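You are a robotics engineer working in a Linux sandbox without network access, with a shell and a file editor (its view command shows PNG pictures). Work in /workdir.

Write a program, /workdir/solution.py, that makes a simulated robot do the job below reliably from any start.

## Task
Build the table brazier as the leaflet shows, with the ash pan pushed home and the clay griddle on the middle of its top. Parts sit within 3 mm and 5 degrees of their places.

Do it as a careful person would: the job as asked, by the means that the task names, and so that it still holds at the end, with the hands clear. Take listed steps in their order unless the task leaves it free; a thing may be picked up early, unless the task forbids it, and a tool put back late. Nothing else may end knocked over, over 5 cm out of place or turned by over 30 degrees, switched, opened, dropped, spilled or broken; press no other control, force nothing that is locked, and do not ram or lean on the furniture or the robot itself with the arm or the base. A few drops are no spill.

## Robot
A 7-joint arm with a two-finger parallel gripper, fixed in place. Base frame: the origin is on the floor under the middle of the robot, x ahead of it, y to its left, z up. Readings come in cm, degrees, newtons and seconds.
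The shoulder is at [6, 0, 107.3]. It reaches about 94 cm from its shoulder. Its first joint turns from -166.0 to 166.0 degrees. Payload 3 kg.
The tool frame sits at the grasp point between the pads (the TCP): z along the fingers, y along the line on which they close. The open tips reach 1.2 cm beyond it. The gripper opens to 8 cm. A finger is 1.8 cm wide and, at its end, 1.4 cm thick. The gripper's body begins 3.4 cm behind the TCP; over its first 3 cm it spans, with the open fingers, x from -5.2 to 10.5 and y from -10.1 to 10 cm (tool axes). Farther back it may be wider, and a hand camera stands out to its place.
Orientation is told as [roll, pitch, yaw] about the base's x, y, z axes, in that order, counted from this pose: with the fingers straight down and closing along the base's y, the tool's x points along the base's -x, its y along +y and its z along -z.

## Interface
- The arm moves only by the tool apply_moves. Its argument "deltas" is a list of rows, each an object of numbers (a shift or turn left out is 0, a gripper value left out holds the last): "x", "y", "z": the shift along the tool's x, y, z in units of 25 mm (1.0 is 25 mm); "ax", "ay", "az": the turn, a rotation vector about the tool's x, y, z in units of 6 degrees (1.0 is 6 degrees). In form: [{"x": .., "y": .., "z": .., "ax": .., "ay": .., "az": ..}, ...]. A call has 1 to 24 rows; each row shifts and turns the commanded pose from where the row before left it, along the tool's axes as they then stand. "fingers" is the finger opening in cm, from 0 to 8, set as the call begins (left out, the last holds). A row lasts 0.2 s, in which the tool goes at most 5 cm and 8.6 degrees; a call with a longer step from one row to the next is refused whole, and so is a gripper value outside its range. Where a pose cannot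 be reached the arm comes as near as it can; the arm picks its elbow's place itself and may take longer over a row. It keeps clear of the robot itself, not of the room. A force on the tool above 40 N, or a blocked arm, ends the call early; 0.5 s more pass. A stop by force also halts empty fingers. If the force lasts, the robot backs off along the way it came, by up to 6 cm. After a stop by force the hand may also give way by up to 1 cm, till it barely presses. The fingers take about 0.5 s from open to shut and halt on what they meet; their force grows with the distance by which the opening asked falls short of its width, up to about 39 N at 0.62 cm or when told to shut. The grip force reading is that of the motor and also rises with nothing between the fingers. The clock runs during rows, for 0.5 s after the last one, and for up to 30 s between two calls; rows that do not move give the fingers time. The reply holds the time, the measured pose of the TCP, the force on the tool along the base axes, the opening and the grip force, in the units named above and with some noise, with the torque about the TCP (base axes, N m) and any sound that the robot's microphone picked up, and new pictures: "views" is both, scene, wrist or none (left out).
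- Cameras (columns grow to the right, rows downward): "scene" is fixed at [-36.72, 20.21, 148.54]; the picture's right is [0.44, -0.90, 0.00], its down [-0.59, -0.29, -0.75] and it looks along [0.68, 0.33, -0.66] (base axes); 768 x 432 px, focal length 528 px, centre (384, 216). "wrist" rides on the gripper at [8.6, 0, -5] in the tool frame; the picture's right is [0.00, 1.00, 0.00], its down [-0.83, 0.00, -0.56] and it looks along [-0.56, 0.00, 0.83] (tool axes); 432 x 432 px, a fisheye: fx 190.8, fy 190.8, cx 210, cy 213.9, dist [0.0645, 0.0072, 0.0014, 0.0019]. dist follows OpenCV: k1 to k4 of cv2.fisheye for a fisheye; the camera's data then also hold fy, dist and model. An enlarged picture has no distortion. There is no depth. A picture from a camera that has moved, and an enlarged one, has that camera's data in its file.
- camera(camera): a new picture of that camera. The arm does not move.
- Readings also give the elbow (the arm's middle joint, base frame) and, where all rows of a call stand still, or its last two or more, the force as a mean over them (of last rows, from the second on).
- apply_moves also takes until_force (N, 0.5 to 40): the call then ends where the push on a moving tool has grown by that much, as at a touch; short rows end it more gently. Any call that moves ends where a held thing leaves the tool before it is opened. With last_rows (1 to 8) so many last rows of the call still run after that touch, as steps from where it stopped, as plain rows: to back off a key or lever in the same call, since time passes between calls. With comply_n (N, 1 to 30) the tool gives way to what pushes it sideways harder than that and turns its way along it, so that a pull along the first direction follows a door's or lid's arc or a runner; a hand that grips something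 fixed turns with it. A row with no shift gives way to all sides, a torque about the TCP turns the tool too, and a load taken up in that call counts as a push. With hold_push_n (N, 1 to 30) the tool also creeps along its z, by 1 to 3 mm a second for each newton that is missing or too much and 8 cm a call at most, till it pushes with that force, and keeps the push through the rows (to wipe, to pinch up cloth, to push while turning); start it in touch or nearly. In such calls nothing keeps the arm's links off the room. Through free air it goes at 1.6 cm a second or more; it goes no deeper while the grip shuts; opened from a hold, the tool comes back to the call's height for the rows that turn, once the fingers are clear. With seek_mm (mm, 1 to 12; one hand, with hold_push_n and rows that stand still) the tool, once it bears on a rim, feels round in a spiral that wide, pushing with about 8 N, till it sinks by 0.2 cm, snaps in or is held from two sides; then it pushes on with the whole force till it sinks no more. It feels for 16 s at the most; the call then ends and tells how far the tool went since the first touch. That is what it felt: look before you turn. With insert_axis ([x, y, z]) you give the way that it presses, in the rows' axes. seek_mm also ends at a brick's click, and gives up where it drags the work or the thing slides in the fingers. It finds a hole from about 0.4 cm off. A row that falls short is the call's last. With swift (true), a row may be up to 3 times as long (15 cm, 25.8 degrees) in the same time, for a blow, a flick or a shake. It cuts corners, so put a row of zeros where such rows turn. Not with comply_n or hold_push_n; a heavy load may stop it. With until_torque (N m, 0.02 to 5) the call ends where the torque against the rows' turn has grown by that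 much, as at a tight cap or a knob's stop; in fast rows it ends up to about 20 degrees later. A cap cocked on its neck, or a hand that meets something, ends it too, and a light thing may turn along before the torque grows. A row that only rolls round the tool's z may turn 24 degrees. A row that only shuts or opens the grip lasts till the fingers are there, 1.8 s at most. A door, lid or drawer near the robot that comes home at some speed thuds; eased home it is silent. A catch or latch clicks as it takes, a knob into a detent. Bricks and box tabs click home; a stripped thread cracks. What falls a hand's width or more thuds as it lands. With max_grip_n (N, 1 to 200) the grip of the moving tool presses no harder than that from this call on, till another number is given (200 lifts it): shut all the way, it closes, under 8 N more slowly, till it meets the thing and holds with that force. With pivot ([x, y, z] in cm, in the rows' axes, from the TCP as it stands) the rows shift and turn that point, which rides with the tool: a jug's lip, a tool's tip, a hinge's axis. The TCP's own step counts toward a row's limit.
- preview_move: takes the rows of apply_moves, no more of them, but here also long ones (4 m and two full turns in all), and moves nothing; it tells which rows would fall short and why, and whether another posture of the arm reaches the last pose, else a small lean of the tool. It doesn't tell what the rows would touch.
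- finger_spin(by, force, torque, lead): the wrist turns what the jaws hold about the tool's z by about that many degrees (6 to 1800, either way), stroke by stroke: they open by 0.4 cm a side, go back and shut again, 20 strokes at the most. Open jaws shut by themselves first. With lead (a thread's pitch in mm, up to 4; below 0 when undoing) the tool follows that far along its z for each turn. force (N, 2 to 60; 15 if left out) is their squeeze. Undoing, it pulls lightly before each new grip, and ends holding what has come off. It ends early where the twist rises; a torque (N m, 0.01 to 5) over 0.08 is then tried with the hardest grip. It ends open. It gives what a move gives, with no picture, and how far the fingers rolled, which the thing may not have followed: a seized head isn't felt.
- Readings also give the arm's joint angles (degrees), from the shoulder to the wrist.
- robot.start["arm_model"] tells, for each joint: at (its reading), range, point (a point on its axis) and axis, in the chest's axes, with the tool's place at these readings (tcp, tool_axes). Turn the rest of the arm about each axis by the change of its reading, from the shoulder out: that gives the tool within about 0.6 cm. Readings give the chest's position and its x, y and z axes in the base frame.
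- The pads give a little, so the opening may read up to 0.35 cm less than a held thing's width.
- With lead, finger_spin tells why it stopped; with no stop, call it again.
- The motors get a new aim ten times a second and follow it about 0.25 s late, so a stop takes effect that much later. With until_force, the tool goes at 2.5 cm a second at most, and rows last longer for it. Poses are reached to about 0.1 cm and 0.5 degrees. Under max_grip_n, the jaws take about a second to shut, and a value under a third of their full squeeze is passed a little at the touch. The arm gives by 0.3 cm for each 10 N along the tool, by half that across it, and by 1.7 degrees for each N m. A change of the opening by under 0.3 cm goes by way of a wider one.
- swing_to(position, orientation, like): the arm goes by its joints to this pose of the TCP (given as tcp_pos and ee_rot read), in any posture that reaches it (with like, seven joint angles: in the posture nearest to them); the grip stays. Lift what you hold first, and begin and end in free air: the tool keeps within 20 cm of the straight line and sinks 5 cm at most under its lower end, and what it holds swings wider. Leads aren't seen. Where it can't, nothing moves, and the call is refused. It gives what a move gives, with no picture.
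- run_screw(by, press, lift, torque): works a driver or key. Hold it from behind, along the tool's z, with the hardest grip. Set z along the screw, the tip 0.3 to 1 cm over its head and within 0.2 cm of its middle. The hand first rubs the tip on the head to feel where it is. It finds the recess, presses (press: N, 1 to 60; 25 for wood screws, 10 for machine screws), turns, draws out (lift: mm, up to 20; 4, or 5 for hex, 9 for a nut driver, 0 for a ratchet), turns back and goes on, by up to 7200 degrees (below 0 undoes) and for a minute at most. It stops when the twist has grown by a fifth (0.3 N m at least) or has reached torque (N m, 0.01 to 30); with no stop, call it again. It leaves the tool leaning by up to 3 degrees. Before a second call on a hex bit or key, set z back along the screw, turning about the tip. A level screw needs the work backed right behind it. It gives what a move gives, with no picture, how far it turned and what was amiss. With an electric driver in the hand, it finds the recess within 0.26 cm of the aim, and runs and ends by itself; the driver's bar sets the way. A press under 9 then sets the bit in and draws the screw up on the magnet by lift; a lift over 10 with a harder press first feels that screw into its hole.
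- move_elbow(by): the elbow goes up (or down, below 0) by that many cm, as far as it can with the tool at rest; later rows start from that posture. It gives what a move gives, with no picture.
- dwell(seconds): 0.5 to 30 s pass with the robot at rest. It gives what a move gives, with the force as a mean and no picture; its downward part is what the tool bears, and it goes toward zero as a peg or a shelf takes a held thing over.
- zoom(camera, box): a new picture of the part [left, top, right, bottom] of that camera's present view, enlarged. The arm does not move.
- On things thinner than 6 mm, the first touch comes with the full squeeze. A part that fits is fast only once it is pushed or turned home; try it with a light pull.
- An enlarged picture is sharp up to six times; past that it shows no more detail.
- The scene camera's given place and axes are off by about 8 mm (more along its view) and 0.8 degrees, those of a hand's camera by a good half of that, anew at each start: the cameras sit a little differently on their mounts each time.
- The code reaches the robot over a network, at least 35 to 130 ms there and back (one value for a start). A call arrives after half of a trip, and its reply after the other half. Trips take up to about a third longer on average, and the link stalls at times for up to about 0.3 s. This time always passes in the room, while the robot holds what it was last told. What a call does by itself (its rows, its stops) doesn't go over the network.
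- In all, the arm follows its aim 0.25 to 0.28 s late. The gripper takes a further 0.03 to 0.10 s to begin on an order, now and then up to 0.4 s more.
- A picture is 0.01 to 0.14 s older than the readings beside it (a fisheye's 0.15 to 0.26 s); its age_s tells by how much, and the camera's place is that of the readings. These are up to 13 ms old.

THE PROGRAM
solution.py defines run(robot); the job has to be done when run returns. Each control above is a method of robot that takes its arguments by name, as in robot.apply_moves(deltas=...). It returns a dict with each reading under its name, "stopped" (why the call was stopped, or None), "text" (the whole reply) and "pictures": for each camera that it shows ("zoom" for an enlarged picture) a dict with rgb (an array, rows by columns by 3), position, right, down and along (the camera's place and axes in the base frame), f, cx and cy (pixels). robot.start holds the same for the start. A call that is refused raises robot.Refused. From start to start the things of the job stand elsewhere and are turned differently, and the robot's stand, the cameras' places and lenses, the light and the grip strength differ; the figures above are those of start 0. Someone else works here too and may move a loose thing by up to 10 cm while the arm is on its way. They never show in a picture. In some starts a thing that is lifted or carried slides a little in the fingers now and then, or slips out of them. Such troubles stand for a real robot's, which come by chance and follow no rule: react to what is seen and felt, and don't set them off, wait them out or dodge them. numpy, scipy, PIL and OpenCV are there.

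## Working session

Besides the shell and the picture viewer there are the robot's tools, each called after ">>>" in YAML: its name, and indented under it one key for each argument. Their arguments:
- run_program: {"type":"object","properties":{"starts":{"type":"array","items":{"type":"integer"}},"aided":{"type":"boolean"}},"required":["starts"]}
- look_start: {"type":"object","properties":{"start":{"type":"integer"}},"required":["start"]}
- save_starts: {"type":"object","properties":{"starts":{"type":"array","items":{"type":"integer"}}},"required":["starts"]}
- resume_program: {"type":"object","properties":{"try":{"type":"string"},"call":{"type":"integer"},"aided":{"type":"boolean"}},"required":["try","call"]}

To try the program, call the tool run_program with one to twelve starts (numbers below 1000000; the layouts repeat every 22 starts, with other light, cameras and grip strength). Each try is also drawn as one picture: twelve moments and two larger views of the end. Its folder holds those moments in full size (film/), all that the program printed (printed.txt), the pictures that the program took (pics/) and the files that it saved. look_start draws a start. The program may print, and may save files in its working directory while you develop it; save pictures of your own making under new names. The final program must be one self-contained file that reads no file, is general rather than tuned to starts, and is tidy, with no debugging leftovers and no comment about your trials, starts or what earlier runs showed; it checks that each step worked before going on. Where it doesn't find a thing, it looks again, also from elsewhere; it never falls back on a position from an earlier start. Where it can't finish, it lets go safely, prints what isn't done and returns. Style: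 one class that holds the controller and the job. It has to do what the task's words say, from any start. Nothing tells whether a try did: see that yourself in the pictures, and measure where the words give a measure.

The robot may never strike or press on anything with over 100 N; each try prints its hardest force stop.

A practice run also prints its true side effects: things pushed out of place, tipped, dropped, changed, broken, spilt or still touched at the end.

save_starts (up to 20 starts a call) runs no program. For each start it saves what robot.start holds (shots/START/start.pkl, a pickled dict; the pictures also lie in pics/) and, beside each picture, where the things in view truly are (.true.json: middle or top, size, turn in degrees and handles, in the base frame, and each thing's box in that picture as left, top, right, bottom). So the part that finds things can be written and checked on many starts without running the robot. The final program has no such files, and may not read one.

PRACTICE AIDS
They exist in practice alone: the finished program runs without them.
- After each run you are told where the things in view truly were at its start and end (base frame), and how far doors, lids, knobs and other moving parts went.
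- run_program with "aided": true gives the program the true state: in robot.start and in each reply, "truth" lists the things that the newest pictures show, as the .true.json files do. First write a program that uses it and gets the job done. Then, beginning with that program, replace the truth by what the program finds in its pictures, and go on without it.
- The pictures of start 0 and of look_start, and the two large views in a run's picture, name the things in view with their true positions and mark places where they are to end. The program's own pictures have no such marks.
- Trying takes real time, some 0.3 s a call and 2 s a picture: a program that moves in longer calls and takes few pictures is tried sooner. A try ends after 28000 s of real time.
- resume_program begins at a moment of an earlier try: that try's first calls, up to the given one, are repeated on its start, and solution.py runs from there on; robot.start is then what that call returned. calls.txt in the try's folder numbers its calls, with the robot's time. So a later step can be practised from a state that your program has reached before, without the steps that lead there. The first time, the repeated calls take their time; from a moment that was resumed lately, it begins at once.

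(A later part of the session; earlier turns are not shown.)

```bash
cd /workdir; ls; wc -l src/*; cat src/k_handle.py src/l_job.py 2>/dev/null | head -600
```

```text
pics
runs
shots
solution.py
src
start0
work
    76 src/a_head.py
    69 src/b_shape.py
   117 src/c_parts.py
   316 src/d_vision.py
   111 src/e_arm.py
   273 src/f_find.py
   221 src/g_plan.py
   167 src/h_move.py
   226 src/i_look.py
   112 src/j_plan.py
   200 src/k_handle.py
   101 src/l_job.py
  1989 total
    # ------------------------------------------------------------ handling

    def come_to(self, item, grip, views):
        """Brings the hand above its place at an item, and looks once more. Gives the rest of the way."""
        self.travel(approach(grip, item.pose)[0], fingers=float(grip.opening))
        if not self.remeasure(item, views + self.look(points_of(item))):
            raise RuntimeError(f"the {item.kind} is no longer where it was")
        self.attempts.append(item.pose @ grip.pose)
        return approach(grip, item.pose)[1:]

    def take(self, item, grip, views):
        """Grips an item and lifts it clear."""
        near, goal = self.come_to(item, grip, views)
        if not (self.glide(near, until_force=6) and self.step(goal[:3, 3] - self.tool()[:3, 3], 0.4, until_force=5)):
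            raise RuntimeError(f"the hand met something on the way to the {item.kind}")
        if grip.feel:
            self.glide(goal @ shift(z=grip.feel), 0.1, until_force=3)
        if grip.scoop:
            goal, self.dropped = item.pose @ grip.scoop[-1], item
            self.send(paced([self.tool()] + [item.pose @ pose for pose in grip.scoop], 0.3, 3), until_force=10)
            for opening in np.arange(grip.opening - 1.2, 0.6, -1.2):
                self.rest(fingers=float(opening))
        self.rest(4, fingers=0.0)
        if not max(0.3 * grip.width, grip.width - 0.5) < self.reply["grip_width"] < grip.width + 0.3:
            raise RuntimeError(f"the fingers did not get the {item.kind}")
        off = inverse(goal) @ self.tool()
        kept = np.r_[off[:3, 3], rotation_vector(off)] * (1, 0, 1, 0, 1, 0)
        height = ENTRIES[item.kind] + 1.2 if self.on_base(item) else 6 if gap(grip.hang, np.eye(4))[1] > 1 else 3
        unsure = item.fallen or grip.width > 0.5
        become(item, thing(item.kind, item.pose))
        self.held, self.dropped, item.grip, item.source = item, None, grip, self.tool()
        item.in_hand = inverse(grip.carried @ nudge(kept))
        if not self.step(height * Z, 0.5, until_force=15):
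            raise RuntimeError(f"the {item.kind} did not come free")
        if unsure:
            self.sight(over_base=False)

    def on_base(self, item):
        return np.abs(carry(inverse(self.base.pose), middle(item))[:2]).max() < 7.5

    def servo(self, pose, tolerance=0.045):
        """Brings the held item to a pose, correcting until its lowest points are there."""
        item = self.held
        points = item.part.points[item.part.points[:, 2] < item.part.points[:, 2].min() + 0.05]
        slack = tolerance * np.array([3 if item.kind.endswith("wall") else 1, 1, 3])
        for attempt in range(7):
            error = (carry(inverse(pose) @ item.pose, points) - points).mean(0)
            if gap(pose, item.pose)[1] > 0.35 + 0.05 * attempt:
                self.glide(pose @ inverse(item.in_hand), 0.4, until_force=6)
            elif np.any(np.abs(error) > slack):
                self.step(-pose[:3, :3] @ np.where(np.abs(error) > 0.2, error, 0.65 * error), 0.4, until_force=6)
            else:
                break

    def sweep(self, way):
        """Draws the held wall across the tops of the posts, bearing on them lightly. Tells whether it sank in."""
        item, rim = self.held, self.held.pose[2, 3]
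        for _ in range(4):
            start = self.tool()
            self.send([shift(*length * way) @ start for length in (0.04, 0.08, 0.12)],
                      hold_push_n=2, insert_axis=(-start[2, :3]).tolist())
            if item.pose[2, 3] < rim - 0.16:
                return True
        return False

    def enter(self, place):
        """Brings the held item's lower edge in between the posts or over the pins, feeling for the way."""
        item = self.held
        wall, aslant = item.kind.endswith("wall"), gap(item.grip.hang, np.eye(4))[1] > 1
        first, enough = 0.4 if aslant else 0.65, 1.4 if wall else 0.42

        def depth():
            return mouth[2, 3] - item.pose[2, 3]

        for number, offset in enumerate(trials(item.kind)):
            if wall or number < 2 or number % 3 == 0:
                self.sight()
            mouth = shift(z=ENTRIES[item.kind]) @ self.base.pose @ place
            self.servo(shift(z=0.4) @ mouth @ offset @ item.grip.hang)
            self.step((depth() - first) * Z, 0.08, until_force=3)
            if wall and depth() < first - 0.2 and self.sweep(-mouth[:3, 1]) and depth() < first:
                self.step((depth() - first) * Z, 0.08, until_force=3)
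            for force in (4, 6, 8) if aslant and depth() > 0.2 else ():
                upright = shift(*item.pose[:3, 3] - mouth[:3, 3] - 0.3 * Z) @ mouth
                poses = [pose @ inverse(item.in_hand) for pose in between(item.pose, upright, 0.1, 1.5)]
                if self.send(poses, until_force=force):
                    break
            for _ in range(2):
                if 0.42 < depth() < enough and not self.step((depth() - enough - 0.2) * Z, 0.15, until_force=4):
                    self.rest(4, comply_n=1.5)
            if depth() > enough:
                return
            self.step(max(depth() + 0.45, 0.8) * Z)
        raise RuntimeError(f"the {item.kind} does not go in")

    def sink(self, level):
        """Lowers the held item till it rests. Tells whether it does so at about this height."""
        item, stalls = self.held, 0
        while stalls < 3:
            above = item.pose[2, 3] - level
            if above > 0.7 and not self.step(-(above - 0.45) * Z, 0.4, until_force=6):
                self.rest(4, comply_n=1.5)
            elif not self.step(-(item.pose[2, 3] - level + 0.5) * Z, 0.1, until_force=4) and item.pose[2, 3] < level + 0.35:
                return True
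            stalls += item.pose[2, 3] - level > above - 0.4 or item.pose[2, 3] < level
        return False

    def let_go(self):
        item, self.held = self.held, None
        self.rest(3, fingers=float(item.grip.release))
        back = self.tool() @ shift(z=-(2.2 if item.grip.short else 0.8))
        self.send([back] + between(back, shift(z=5) @ back, 1.5, 6), until_force=10)

    def fit_in(self, place):
        """Brings the held item to its place on the base and lets go."""
        item = self.held
        self.travel(way_home(item.kind, self.base.pose @ place)[0] @ item.grip.hang @ inverse(item.in_hand))
        if item.kind == "ash pan":
            self.sight()
            outside, _, inside = way_home(item.kind, self.base.pose @ place)
            self.servo(outside, 0.06)
            if not self.step(inside[:3, 3] - outside[:3, 3], 0.3, until_force=5):
                raise RuntimeError("the ash pan does not go through the notch")
            place = place @ shift(y=-PAN_SHORT)
        elif item.kind == "griddle":
            self.sight()
            self.servo(shift(z=0.5) @ self.base.pose @ place)
        else:
            self.enter(place)
        level = (self.base.pose @ place)[2, 3]
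        if item.grip.short:
            self.step((level + item.grip.short - item.pose[2, 3]) * Z, 0.3, until_force=5)
        rests = not item.grip.short and self.sink(level)
        if not rests and not item.kind.endswith("wall"):
            raise RuntimeError(f"the {item.kind} does not come to rest where it should")
        self.let_go()
        if item.pose[2, 3] < level + 1:
            item.pose, item.placed = self.base.pose @ place, True
        else:
            self.dropped = item

    def put_down(self, pose):
        """Sets the held item down on the table or on the rack."""
        item = self.held
        self.travel(shift(z=3) @ pose @ inverse(item.in_hand))
        self.sink(pose[2, 3])
        self.let_go()
        become(item, thing(item.kind, pose, item.kind.endswith("wall")))

    def put_back(self):
        """Lowers the held item where it was taken, or else where it is, till it touches, and lets go."""
        item = self.held
        try:
            if self.on_base(item):
                self.step(max(self.level() + PIN_TOP + 0.5 - item.pose[2, 3], 0) * Z, 0.5, until_force=15)
            self.travel(shift(z=4) @ item.source)
            self.servo(shift(z=4) @ item.source @ item.in_hand)
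        except RuntimeError as mishap:
            print(mishap)
        if self.held:
            self.step((self.level() - lowest(blocks_of([item])) - 0.3) * Z, 0.3, until_force=4)
            self.let_go()
            self.dropped = item

    def push_home(self, pan):
        """Pushes the ash pan in with the shut fingers until it stops."""
        home = self.base.pose @ PLACES[pan.kind]
        short = -carry(inverse(home), pan.pose[:3, 3])[1]
        chains = [[shift(z=z) @ home @ shift(y=-y) @ push for y, z in ((short + 1, 3), (short + 1, 0), (0, 0))]
                  for push in pushes()]
        above, start, end = chains[np.argmax(self.ease(chains, 0, blocks_of(self.others(pan))))]
        self.travel(above, fingers=0.0)
        if not self.glide(start, 0.8, until_force=6):
            raise RuntimeError("the hand met something on the way to the ash pan's knob")
        for _ in range(4):
            short = (end - self.tool())[:3, 3] @ home[:3, 1]
            if short < 0.9 or self.step(home[:3, 1] * (short - 0.8), 0.3, until_force=6):
                self.step(home[:3, 1] * 1.3, 0.08, until_force=4)
                break
        pan.pose = home @ shift(y=min(0, (self.tool() - end)[:3, 3] @ home[:3, 1]))
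        self.step(-2 * home[:3, 1] + Z)

    def slide(self, item, press, offset, views):
        """Slides an item with the shut fingers, bearing on it or pushing it from the side."""
        _, goal = self.come_to(item, Record(**{**vars(press), "pose": inverse(item.pose) @ press.pose}), views)
        if not self.glide(shift(z=0.6 * (press.way is None)) @ goal, 0.8, until_force=5):
            raise RuntimeError(f"the hand met something on the way to the {item.kind}")
        if press.way is not None:
            self.step(0.6 * press.way, 0.3, until_force=6)
        elif self.step(-(1.1 + 2.5 * item.fallen) * Z, 0.1, until_force=4) or self.tool()[2, 3] > goal[2, 3] + 0.4:
            raise RuntimeError(f"the fingers did not come to bear on the {item.kind}")
        else:
            self.step(-0.55 * Z, 0.1)
        start = self.tool()
        self.step(offset, 0.4, until_force=15 if press.way is None else 6)
        item.pose = shift(*(self.tool()[:2, 3] - start[:2, 3])) @ item.pose
        if press.way is not None:
            self.step(-0.7 * press.way)
        self.step(4 * Z, 1.0, until_force=10)

    # ------------------------------------------------------------ the job

    def offset(self, item, place):
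        """How far an item is from a place; sixteen degrees count for a centimetre."""
        goals = [thing(item.kind, self.base.pose @ place @ twin) for twin in SYMMETRY[item.kind]]
        return min(max(np.linalg.norm(middle(item) - middle(goal)), gap(goal.pose, item.pose)[1] / 16) for goal in goals)

    def at_home(self, item, place):
        return self.offset(item, place) < TOLERANCES.get(item.kind, 0.3)

    def slides(self, item):
        """The ways in which an item may be slid: pushed lengthwise as it leans (True) or borne on (False)."""
        if not item.kind.endswith("wall"):
            return [False] * (item.kind == "grate" and not self.on_base(item))
        handle_up = item.kind == "handle wall" and item.pose[2, 1] > 0.9
        return [True] * bool(item.fallen and abs(item.pose[2, 1]) < 0.985 and not handle_up) + [False] * bool(lies_flat(item))

    def advance(self, item, place, views):
        """Takes an item to its place, or else to where it can be taken from."""
        if item.kind == "ash pan" and item.placed:
            return self.push_home(item)
        goals = [place]
        if item.kind == "handle wall" and lies(item) and place is WALL_PLACES["right"]:
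            goals.append(WALL_PLACES["left"])
        options = [self.fittings(item, [goal]) for goal in goals]
        for need, sideways in ((0.7, False), (0.3, False), (0.3, True), (0.1, True))[item.fallen:]:
            usable = [[grip for grip in grips if grip.merit > need and (sideways or not grip.short)] for grips in options]
            for grips in filter(None, usable):
                grip = self.best_grip(item, grips, need)
                if grip:
                    self.take(item, grip, views)
                    return self.fit_in(grip.place)
            grips = sum(usable, [])
            for leans in self.slides(item) if grips else ():
                slide = self.slide_for(item, grips, need, leans)
                if slide:
                    return self.slide(item, *slide, views)
            stopover = grips and item.kind not in ("pierced wall", "handle wall") and self.stopover_for(item, grips, need)
            if stopover:
                self.take(item, stopover[0], views)
                return self.put_down(stopover[1])
        raise RuntimeError(f"the hand cannot get at the {item.kind}")

    def choose(self, kind):
        """The item of this kind to work on next: one that is begun, else the one that is easiest to take."""
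        def waiting():
            return [item for item in self.things if item.kind == kind]

        def trouble(item):
            grips = grips_for(item)
            return 2 * lies(item) - 4 * item.placed - min(self.holds(item, [item.pose], grips).max(), 1)

        if not waiting():
            self.survey([])
        return min(waiting(), key=trouble, default=None)

    def recover(self):
        """Frees the hand after a mishap."""
        if self.held:
            self.put_back()
        else:
            self.step(4 * Z, 0.8, until_force=10, fingers=min(8.0, self.reply["grip_width"] + 1.5))

    def install(self, kind, place):
        """Works until a part of this kind is seen to sit in its place. Tells whether it does."""
        upset = False
        for _ in range(14):
            try:
                if upset:
                    upset = False
                    self.recover()
                if self.dropped:
                    self.find_again()
                item = self.choose(kind)
                if item is None:
                    print(f"the {kind} is nowhere to be seen")
                    break
                views = self.locate(item, place)
                if self.at_home(item, place):
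                    self.base.part, self.things = joined(self.base.part, item.part, place), self.others(item)
                    self.done.append(kind)
                    return True
                self.advance(item, place, views)
            except (RuntimeError, self.robot.Refused) as mishap:
                print(mishap)
                upset = True
        return False

    def build(self):
        self.survey(self.calibrate())
        self.ground = footprint(self.things)
        while len(self.done) < len(STEPS) and self.install(*STEPS[len(self.done)]):
            pass
        if self.held:
            self.put_back()
        if len(self.done) < len(STEPS):
            print("Not done:", ", ".join(kind for kind, _ in STEPS[len(self.done):]))


def run(robot):
    Builder(robot).build()
```

```bash
cd /workdir; cat src/a_head.py src/c_parts.py src/g_plan.py
```

```text
"""Builds the table brazier.

Every part is found by fitting its shape to the hand camera's pictures, once on the
table and once more in the fingers, and is then brought home under force control.
Lengths are in cm, angles in degrees, poses are 4 x 4 matrices in the robot's frame.
"""
from itertools import compress, product
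from types import SimpleNamespace as Record

import cv2
import numpy as np
from numpy.linalg import inv as inverse
from scipy import ndimage
from scipy.spatial import KDTree
from scipy.spatial.transform import Rotation

X, Y, Z = np.eye(3)


# ---------------------------------------------------------------- poses

def shift(x=0.0, y=0.0, z=0.0):
    pose = np.eye(4)
    pose[:3, 3] = x, y, z
    return pose


def turn(axis, degrees):
    pose = np.eye(4)
    pose[:3, :3] = cv2.Rodrigues(np.radians(degrees) * np.asarray(axis, float))[0]
    return pose


def nudge(step):
    """The pose of a shift (cm) and a rotation vector (radians)."""
    pose = shift(*step[:3])
    pose[:3, :3] = cv2.Rodrigues(np.array(step[3:], float))[0]
    return pose


def carry(pose, points):
    return np.asarray(points, float) @ pose[:3, :3].T + pose[:3, 3]


def rotation_vector(matrix):
    return Rotation.from_matrix(matrix[:3, :3]).as_rotvec()


def gap(a, b):
    """Distance and angle between two poses."""
    between = inverse(a) @ b
    return np.linalg.norm(between[:3, 3]), np.degrees(np.linalg.norm(rotation_vector(between)))


def aside(a, b):
    """How far the one pose is from lying straight above the other; a turn counts at 6 cm from its axis."""
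    return np.linalg.norm(a[:2, 3] - b[:2, 3]) + gap(a, b)[1] / 10


def heading(vector):
    return np.degrees(np.arctan2(vector[1], vector[0]))


def slant(vector):
    """Angle between a unit vector and straight up."""
    return np.degrees(np.arccos(np.clip(vector[2], -1, 1)))


def wrap(degrees):
    return (degrees + 180) % 360 - 180


def unit(vector):
    return vector / np.maximum(np.linalg.norm(vector, axis=-1, keepdims=True), 1e-9)


# ---------------------------------------------------------------- the kit

FLOOR, POST_TOP, PIN_TOP = 1.8, 10.9, 11.9     # heights on the base, from the table
GROOVE = 6.6                                   # from the base's middle to a wall's plane
WALL_HEIGHT, LEDGE = 9.0, 3.8                  # from a wall's lower edge
SHEET = 0.12                                   # half a wall's thickness
HANDLE_OUT, HANDLE_UP = 1.7, 6.8
RACK_FLOOR, RACK_TOP, RACK_SLOTS = 0.8, 2.2, (-6.0, -2.75, 0.45, 5.05)
FRAME_HEIGHT = 2.1
UPRIGHT = turn(X, 90)
QUARTERS = [turn(Z, angle) for angle in (0, 90, 180, 270)]


def fourfold(corner):
    return [tuple(carry(quarter, (*point, 0))[:2]) for quarter in QUARTERS for point in corner]


def rounded_square(half, radius):
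    return fourfold(circle(half - radius, half - radius, radius, 8)[:3])


def base_shape():
    """Origin on the table amid the posts; the apron points along -y."""
    plate = rounded_square(7.8, 0.8)
    plate[9:9] = [(-5, -7.8), (-5, -10.5), (5, -10.5), (5, -7.8)]
    solids = [prism(plate, 1.2, FLOOR - 0.02, IRON, blocks=[(-7.8, 7.8, -7.8, 7.8), (-5, 5, -10.5, -7.8)])]
    for quarter in QUARTERS:
        solids += [block(5.8, 7.39, 5.8, 7.39, FLOOR, POST_TOP - 0.01, IRON, place=quarter, ends=(1,)),
                   prism(circle(6.95, 6.95, 0.3, 12), POST_TOP, PIN_TOP - 0.12, ANY, place=quarter, ends=(1,))]
    return shape(*solids)


def wall_shape(tint, notch=False, handle=False):
    """Origin amid the lower edge, z up, y towards the outside. Bare steel mirrors, so its top edge shines."""
    plate = [(6, 0), (6.3, 0.6), (6.3, WALL_HEIGHT), (-6.3, WALL_HEIGHT), (-6.3, 0.6), (-6, 0)]
    blocks = None
    if notch:
        plate += [(-4.3, 0), (-4.3, 3), (4.3, 3), (4.3, 0)]
        blocks = [(-6.3, 6.3, 3, WALL_HEIGHT), (-6.3, -4.3, 0, 3), (4.3, 6.3, 0, 3)]
    solids = [prism(plate, -SHEET, SHEET, tint, place=UPRIGHT, blocks=blocks)]
    if tint == ANY:
        solids.append(block(-6.3, 6.3, -SHEET, SHEET, WALL_HEIGHT + 0.002, WALL_HEIGHT + 0.004, SHINE))
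    if handle:
        rod = circle(0, 0, 0.17, 12)
        solids += [block(-4, 4, -1.5, -0.1, LEDGE - 0.25, LEDGE, tint),
                   prism(rod, -2.1, 2.1, METAL, place=shift(0, HANDLE_OUT, HANDLE_UP) @ turn(Y, 90), ends=())]
        solids += [prism(rod, 0.1, 1.3, METAL, place=shift(x, 0, HANDLE_UP) @ turn(X, -90), ends=())
                   for x in (-2.5, 2.5)]
    return shape(*solids)


def cornered(wall):
    """A wall with the short edges across its corners: all that tells how it sits when it is seen edge on."""
    def across(z, faces, shade):
        edges = [[(side * 6.3, y, z), (side * 6.3, y + 0.01, z), *(unit(np.array(pair, float)) * (side, 1, 1))]
                 for side in (1, -1) for y in np.linspace(-0.03, 0.02, 8) for pair in faces]
        return Record(edges=np.array(edges), tint=shade, boxes=[(4 * Z, 4 * Z)])
    corners = shape(across(WALL_HEIGHT, [(X, Z), (X, -Z)], ANY), across(0.6, [(5 * X + Z, 2 * X - Z)], wall.tints[0]))
    return joined(wall, corners, np.eye(4))


def pan_shape():
    """Origin under the middle of the front plate's back; the tray lies along +y."""
    return shape(block(-3.98, 3.98, 0, 12.03, 0, 2.32, METAL), block(-4.8, 4.8, -0.22, 0, 0, 3.4, RED),
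                 block(-0.65, 0.65, -2.72, -0.22, 0.5, 2.48, BROWN))


def grate_shape():
    """The fin stands along x."""
    slots = [rectangle(x - 0.4, x + 0.4, y, y + 4.2) for x in np.arange(-3, 4) * 1.5 for y in (-5, 0.8)]
    return shape(prism(fourfold([(6.3, 5.65), (5.65, 5.65), (5.65, 6.3)]), 0, 0.4, IRON, holes=slots),
                 block(-1.3, 1.3, -0.48, 0.48, 0.4, 3, IRON, ends=(1,)), spacing=0.4)


def frame_shape():
    holes = [rounded_square(5.2, 0.3)] + [circle(x, y, 0.4, 12) for x, y in fourfold([(6.95, 6.95)])]
    bands = [(-7.8, 7.8, 5.2, 7.8), (-7.8, 7.8, -7.8, -5.2), (5.2, 7.8, -5.2, 5.2), (-7.8, -5.2, -5.2, 5.2)]
    return shape(prism(rounded_square(7.8, 0.5), 0, 0.3, RED, holes=holes, blocks=bands),
                 *[block(5.32, 7.68, -0.28, 0.28, 0.3, FRAME_HEIGHT - 0.03, RED, place=quarter, ends=(1,))
                   for quarter in QUARTERS])


def griddle_shape():
    """The lugs stand on the x axis."""
    dish = [(-x, x, -y, y) for x, y in ((8.0, 2.1), (7.1, 4.2), (5.8, 5.8), (4.2, 7.1), (2.1, 8.0))]
    rim = prism(circle(0, 0, 8.3, 90), 1.25, 1.28, CLAY, blocks=dish)
    rim.boxes.append(((-5.2, -5.2, 0), (5.2, 5.2, 1.2)))
    return shape(rim, *[block(7.25, 8.1, -1.5, 1.5, 1.3, 2.95, CLAY, place=half, ends=(1,)) for half in QUARTERS[::2]])


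def rack_shape():
    ribs = [block(-7.46, 7.46, y + side - 0.28, y + side + 0.28, RACK_FLOOR, RACK_TOP, ANY, ends=(1,))
            for y in RACK_SLOTS for side in (-0.48, 0.48)]
    return shape(block(-7.5, 7.5, -8, 8, 0, RACK_FLOOR, ANY), *ribs, spacing=0.6)


def leaflet_shape():
    """Origin amid the lower edge; the board lies in the x-y plane and faces +z."""
    return shape(block(-21, 21, 0, 30, -0.3, 0, PAPER), spacing=1.0)


def table_shape():
    """Origin on the front edge, which alone is drawn; y points inwards."""
    front = Record(edges=np.array([[(-45, 0, 0), (45, 0, 0), -Y, Z]], float), tint=ANY, boxes=[((-99, 0, -75), (99, 199, 0))])
    return shape(front, spacing=1.0)


SHAPES = {"base": base_shape(), "pierced wall": wall_shape(ANY), "handle wall": wall_shape(BLUE, handle=True),
          "draught wall": wall_shape(RED, notch=True), "ash pan": pan_shape(), "grate": grate_shape(),
          "pot frame": frame_shape(), "griddle": griddle_shape(), "rack": rack_shape(),
          "leaflet": leaflet_shape(), "table": table_shape()}
FALLEN = {**SHAPES, "pierced wall": wall_shape(METAL)}
HOLES = np.array([(1.4 * column, 0, z) for z in (5.5, 7.0) for column in range(-3, 4)])
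VENTS = shape(*[prism(circle(x, z, 0.28, 8)[::-1], -SHEET, SHEET, ANY, place=UPRIGHT) for x, _, z in HOLES])
LEAFLET = shift(3, 20.3, 0.45) @ turn(X, 60.6)      # where it leans, seen from the base




# ---------------------------------------------------------------- grips and places

PAD = 0.3                                      # from the TCP to the middle of the pads
SWING = 30                                     # the hand's angle to the normal of a wall that hangs by its handle
PAN_SHORT = 5.5                                # how far from home the pan is put down, to be pushed
LEANS = [(sign * tilt, 0) for tilt in (5, 10, 20, 30, 45) for sign in (1, -1)] + [(0, 0), (0, -15), (0, 15)]
SCOOPS = ((0, 1.4), (0, 2.6), (15, 3), (30, 5), (30, 8), (45, 8), (60, 8))      # angle and opening
OUT_OF_WALL = shift(z=HANDLE_UP) @ turn(X, -90)
WALL_PLACES = {side: turn(Z, angle) @ shift(0, GROOVE, FLOOR)
               for side, angle in (("back", 0), ("left", 90), ("front", 180), ("right", -90))}
PLACES = {"pierced wall": WALL_PLACES["back"], "draught wall": WALL_PLACES["front"],
          "ash pan": shift(0, -GROOVE - 0.1, FLOOR), "grate": shift(z=FLOOR + LEDGE),
          "pot frame": shift(z=POST_TOP), "griddle": shift(z=POST_TOP + FRAME_HEIGHT)}
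STEPS = [("pierced wall", WALL_PLACES["back"]), ("handle wall", WALL_PLACES["right"]),
         ("handle wall", WALL_PLACES["left"])] + list(PLACES.items())[1:]
ENTRIES = {"pierced wall": POST_TOP - FLOOR, "draught wall": POST_TOP - FLOOR, "handle wall": POST_TOP - FLOOR,
           "grate": POST_TOP - FLOOR - LEDGE, "pot frame": PIN_TOP - POST_TOP, "griddle": 0.0}
SYMMETRY = {"pierced wall": QUARTERS[::2], "draught wall": QUARTERS[::2], "handle wall": QUARTERS[:1],
            "ash pan": QUARTERS[:1], "grate": QUARTERS[::2], "pot frame": QUARTERS, "griddle": QUARTERS[::2]}


def pinch(x, y, floor, yaw, tilt, width, spare, cost=0.0, frame=np.eye(4)):
    """A grip whose finger tips end just above `floor`. At yaw 0 it closes along the part's y.

    The open hand comes to `pose`, from above or for the last `run_in` cm along its fingers. It then feels
    `feel` cm deeper, or goes through the poses of `scoop`, and shuts. Lifted, it holds the part in `carried`.
    The part hangs by `hang` on its way, and is let go `short` cm above its place.
    """
    lean = np.radians(abs(tilt))
    height = floor + (TIP - PAD) * np.cos(lean) + 0.9 * np.sin(lean)
    pose = frame @ shift(x, y, height) @ turn(Z, yaw) @ DOWN @ turn(Y, tilt) @ shift(z=-PAD)
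    play = (0.4, 0.06, 0.3, 0.15, 4, 0.3) if width < 0.5 else (0.4, 0.15, 0.4, 3, 6, 1.5)
    return Record(pose=pose, carried=pose, run_in=0, feel=0, scoop=[], hang=np.eye(4), short=0, width=width,
                  opening=width + spare, release=width + spare, cost=cost + abs(tilt) / 60, play=play)


def approach(grip, pose):
    """The tool poses by which the open hand comes to its grip on a part that has this pose."""
    goal = pose @ grip.pose
    near = goal @ shift(z=-grip.run_in) if grip.run_in else shift(z=2.5) @ goal
    return [shift(z=3.5) @ near, near, goal]


def roomy(grips, item):
    """Those of the grips in which the hand's body keeps clear of the part itself."""
    return [grip for grip in grips if clearance(blocks_at(grip.carried, HAND), blocks_at(np.eye(4), item.part.boxes)) > 0.3]


def by_the_handle(yaw, tilt):
    """A grip on the ends of a lying wall's handle.

    Lifted, the wall swings down till it meets the finger tips. Upright, its weight would turn it back,
    so it is kept hanging aslant until the grooves hold its lower edge.
    """
    grip = pinch(0, 0, 0, yaw, tilt, 5.4, 1.4)
    grip.hang = turn(X, 13)
    tips = OUT_OF_WALL @ shift(z=max(0.55, 0.27 + 0.9 * np.sin(np.radians(abs(tilt))))) @ turn(Z, yaw) @ DOWN
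    grip.pose, grip.carried = (tips @ turn(Y, angle) @ shift(z=-TIP) for angle in (tilt, -SWING * np.sign(yaw)))
    return grip


def scooping(grip, edge, span, upper, angle, opening):
    """The grip, made by putting one open finger under an edge and raising the wall by this angle about the far one."""
    def raised(degrees):
        return edge @ shift(z=-span) @ turn(X, -upper * degrees) @ shift(z=span) @ inverse(edge)

    last = raised(angle) @ grip.carried
    rises = np.linspace(0, max(angle - np.degrees(np.arcsin((opening / 2 - SHEET) / span)), 0), 4)
    track = np.array([carry(raised(rise), edge[:3, 3]) for rise in rises])
    scoop = [shift(*point - track[-1]) @ last for point in track] if angle else []
    start = shift(*-0.4 * upper * raised(angle)[:3, 1]) @ scoop[0] if angle else last
    return Record(**{**vars(grip), "pose": start, "scoop": scoop, "run_in": 2.4, "opening": opening,
                     "cost": grip.cost + angle / 120 + 0.3 * (opening < 2)})


def by_the_rim(item):
    """Grips on the top and side edges of a fallen wall. Held by its side, it slides the last way down its grooves."""
    edges = [(shift(x, 0, WALL_HEIGHT), WALL_HEIGHT, (0, 25, -25), abs(x) / 12) for x in (0, 2.4, -2.4, 4.7, -4.7)]
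    edges += [(shift(6.3 * side, 0, z) @ turn(Y, 90 * side), 12.6, (0, 25, -25, 50, -50), 0.6 + (8 - z) / 4)
              for side in (1, -1) for z in (7.8, 6, 4)]
    grips = []
    for edge, span, tilts, cost in edges:
        for grip in roomy([pinch(0, 0, -1.85, yaw, tilt, 0.2, 1.1, cost, edge) for yaw in (0, 180) for tilt in tilts], item):
            if span > WALL_HEIGHT:
                grip.short = PIN_TOP + 0.4 - FLOOR - lowest(blocks_at(grip.carried, hand_boxes(1.3)[len(HAND):]))
            grips += [scooping(grip, edge, span, np.sign(item.pose[2, 1]), angle, opening) for angle, opening in SCOOPS
                      if grip.short < 7.6 and (angle < 20 or not grip.short or lies_flat(item))]
    return grips


def by_the_notch(item):
    """Grips from the notch to the top edge of a draught wall that lies flat."""
    flat = shift(z=6) @ turn(X, -90 * np.sign(item.pose[2, 1]))
    grips = [pinch(x, 0, 0.35, yaw, 0, 6.0, 1.4, abs(x) / 8, flat) for x in (0, 2.5, -2.5) for yaw in (0, 180)]
    return [Record(**{**vars(grip), "feel": 0.8}) for grip in grips]


def grips_for(item):
    """The ways to hold a part as it rests."""
    if item.kind.endswith("wall"):
        grips = by_the_rim(item) if item.fallen else []
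        if item.kind == "handle wall" and lies(item) and item.pose[2, 1] > 0.5:
            grips += [by_the_handle(yaw, tilt) for yaw in (90, -90) for tilt in range(-32, 33, 8)]
        elif not item.fallen:
            depths = (1.85,) if item.kind == "handle wall" else (3.5, 2.5, 1.7)
            grips += roomy([pinch(0, 0, WALL_HEIGHT - depth, yaw, tilt, 0.2, 1.1, (3.5 - depth) / 2)
                            for depth in depths for yaw in (0, 180) for tilt in range(-30, 31, 10)], item)
        return grips
    if item.kind == "ash pan":
        return [pinch(0, -1.6, 0.45, yaw, tilt, 1.3, 2.0) for yaw in (90, -90) for tilt in range(-42, 43, 7)]
    if item.kind == "grate":
        return [pinch(0, 0, 1.5, yaw, tilt, 2.6 if yaw % 180 else 0.96, 2.0, 0.2 * (yaw % 180 > 0))
                for yaw in (0, 90, 180, 270) for tilt in (0, -5, 5, -15, 15, -25, 25, -35, 35, -45, 45)]
    if item.kind == "pot frame":
        return [pinch(6.5, 0, 0.5, yaw, tilt, 2.36, 1.8, frame=quarter)
                for quarter in QUARTERS for yaw in (90, -90) for tilt in (-15, 0, 15)]
    return [pinch(7.68, 0, 1.45, yaw, tilt, 0.85, 1.8, frame=half)
            for half in QUARTERS[::2] for yaw in (90, -90) for tilt in (-15, 0, 15)]


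def presses_for(item, away, facing):
    """Tool poses in which the shut fingers bear on a part, to slide it. `away` points from the robot."""
    if item.kind == "handle wall" and item.pose[2, 1] > 0:
        spots = [(carry(item.pose, (0, HANDLE_OUT, HANDLE_UP)) + 0.2 * Z, None)]
        spots += [(carry(item.pose, (x, SHEET, z)), item.pose[:3, 1]) for x, z in ((0, 4.2), (-3.6, 4.8), (3.6, 4.8))]
    elif item.kind == "grate":
        spots = [(carry(item.pose, 3 * Z), None), (carry(item.pose, 0.4 * Z) - 4.8 * away, Z)]
    else:
        up = np.sign(item.pose[2, 1])
        spots = [(carry(item.pose, (x, up * SHEET, z)), up * item.pose[:3, 1]) for x, z in ((0, 5.3), (-2.5, 5.3), (2.5, 5.3))]
    corners = np.array([(x, y, TIP) for x in (-0.9, 0.9) for y in (-1.4, 1.4)])
    presses = []
    for (number, (spot, normal)), yaw, (tilt, roll) in product(enumerate(spots), range(0, 360, 15), LEANS):
        pose = turn(Z, facing + yaw) @ DOWN @ turn(Y, tilt) @ turn(X, roll)
        tips = carry(pose, corners)
        depth = tips @ (Z if normal is None else normal)
        pose[:3, 3] = spot - tips[depth < depth.min() + 0.05].mean(0)
        if clearance(blocks_at(shift(z=0.5) @ pose, hand_boxes(0)), blocks_of([item])) > 0.3:
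            presses.append(bearing(pose, 0.3 * min(number, 1) + (abs(tilt) + 2 * abs(roll)) / 90))
    return presses


def bearing(pose, cost, way=None):
    """A pose of the shut fingers to slide a part from: on it, or beside it if they are to push it this way."""
    return Record(pose=pose, way=way, run_in=0, scoop=[], opening=0, cost=cost)


def shoves_for(item, way):
    """Tool poses from which the shut fingers push a leaning wall lengthwise."""
    points, shoves = points_of(item), []
    for drop, yaw, lean in product((0.6, 1.2, 1.8, 2.6, 3.4), (0, 90, 180, 270), (0, 20, 40)):
        band = points[np.abs(points[:, 2] - points[:, 2].max() + drop) < 0.3]
        for spot, off in product(band[np.argsort(band @ way)[:1]], (0, 0.5, -0.5)):
            pose = turn(Z, heading(way)) @ turn(Y, -lean) @ turn(Z, yaw) @ DOWN
            pose[:3, 3] = spot + off * np.cross(Z, way) + (TIP - 0.9) * Z
            blocks = lambda back: blocks_at(shift(*-back * way) @ pose, hand_boxes(0))
            back = next((back for back in np.arange(0.8, 4, 0.2) if clearance(blocks(back), blocks_of([item])) > 0.5), None)
            if back and clearance(blocks(back - 1.2)[len(HAND):], blocks_of([item])) < -0.2:
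                shoves.append(bearing(shift(*-back * way) @ pose, abs(drop - 2.6) / 6 + lean / 90 + abs(off) / 2, way))
    return shoves


def pushes():
    """Tool poses, seen from the ash pan, in which the shut fingers' edge bears on the end of its knob."""
    return [shift(0, -2.72, 1.7) @ turn(X, lean) @ turn(Z, 90 * side) @ DOWN @ shift(0.9 * side, 0, -TIP)
            for lean in range(25, 61, 5) for side in (1, -1)]


def trials(kind):
    """Shifts to try one by one where a part bears on a rim instead of going in."""
    if kind.endswith("wall"):
        return [shift(x, y) for x, y in ((0, 0.05), (0, 0.2), (0, 0.1), (0.25, 0.2), (-0.25, 0.2), (0, 0.38), (0, -0.1),
                                         (0.45, 0.2), (-0.45, 0.2), (0, 0.2))]
    rings = [shift(x, y) for radius in (0.13, 0.27) for x, y in circle(0, 0, radius, 6)]
    return [np.eye(4)] * 2 + rings


def way_home(kind, goal, short=0):
    """The poses through which a part comes to its place, or this far above it, from a start in free air."""
    if kind == "ash pan":
        return [goal @ shift(0, -y, 0.3) for y in (12.8, 9, PAN_SHORT)]
    return [shift(z=max(z * (ENTRIES[kind] + 1.2), short)) @ goal for z in (1, 0.5, 0)]


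def between(start, goal, length, angle):
    """Even steps from one pose to another, none longer than these."""
    distance, turned = gap(start, goal)
    count = int(max(distance / length, turned / angle)) + 1
    step = inverse(start) @ goal
    whole = np.r_[step[:3, 3], rotation_vector(step)]
    return [start @ nudge(whole * (n + 1) / count) for n in range(count)]


def lengths(poses):
    """How far along a chain each of its poses lies."""
    return np.r_[0, np.cumsum([distance for distance, _ in map(gap, poses, poses[1:])])]


def paced(poses, length, angle):
    """Steps of an even size along a chain of poses, with a soft start and end."""
    sizes = [max(distance / length, turned / angle, 1e-6) for distance, turned in map(gap, poses, poses[1:])]
    marks = np.r_[0, np.cumsum(sizes)]
    speeds = np.ones(int(marks[-1]) + 2)
    speeds[[0, -1]] = 0.5
    steps = []
    for mark in np.cumsum(speeds) / speeds.sum() * marks[-1]:
        n = min(np.searchsorted(marks, mark, side="right") - 1, len(sizes) - 1)
        step = inverse(poses[n]) @ poses[n + 1]
        steps.append(poses[n] @ nudge(np.r_[step[:3, 3], rotation_vector(step)] * (mark - marks[n]) / sizes[n]))
    return steps


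def blocks_of(things):
    return np.concatenate([blocks_at(item.pose, item.part.boxes) for item in things] + [np.zeros((0, 5, 3))])


def footprint(things):
    """The outline round all these things: the part of the table that is known to be there."""
    return cv2.convexHull(np.concatenate([points_of(item)[:, :2] for item in things]).astype(np.float32))
```

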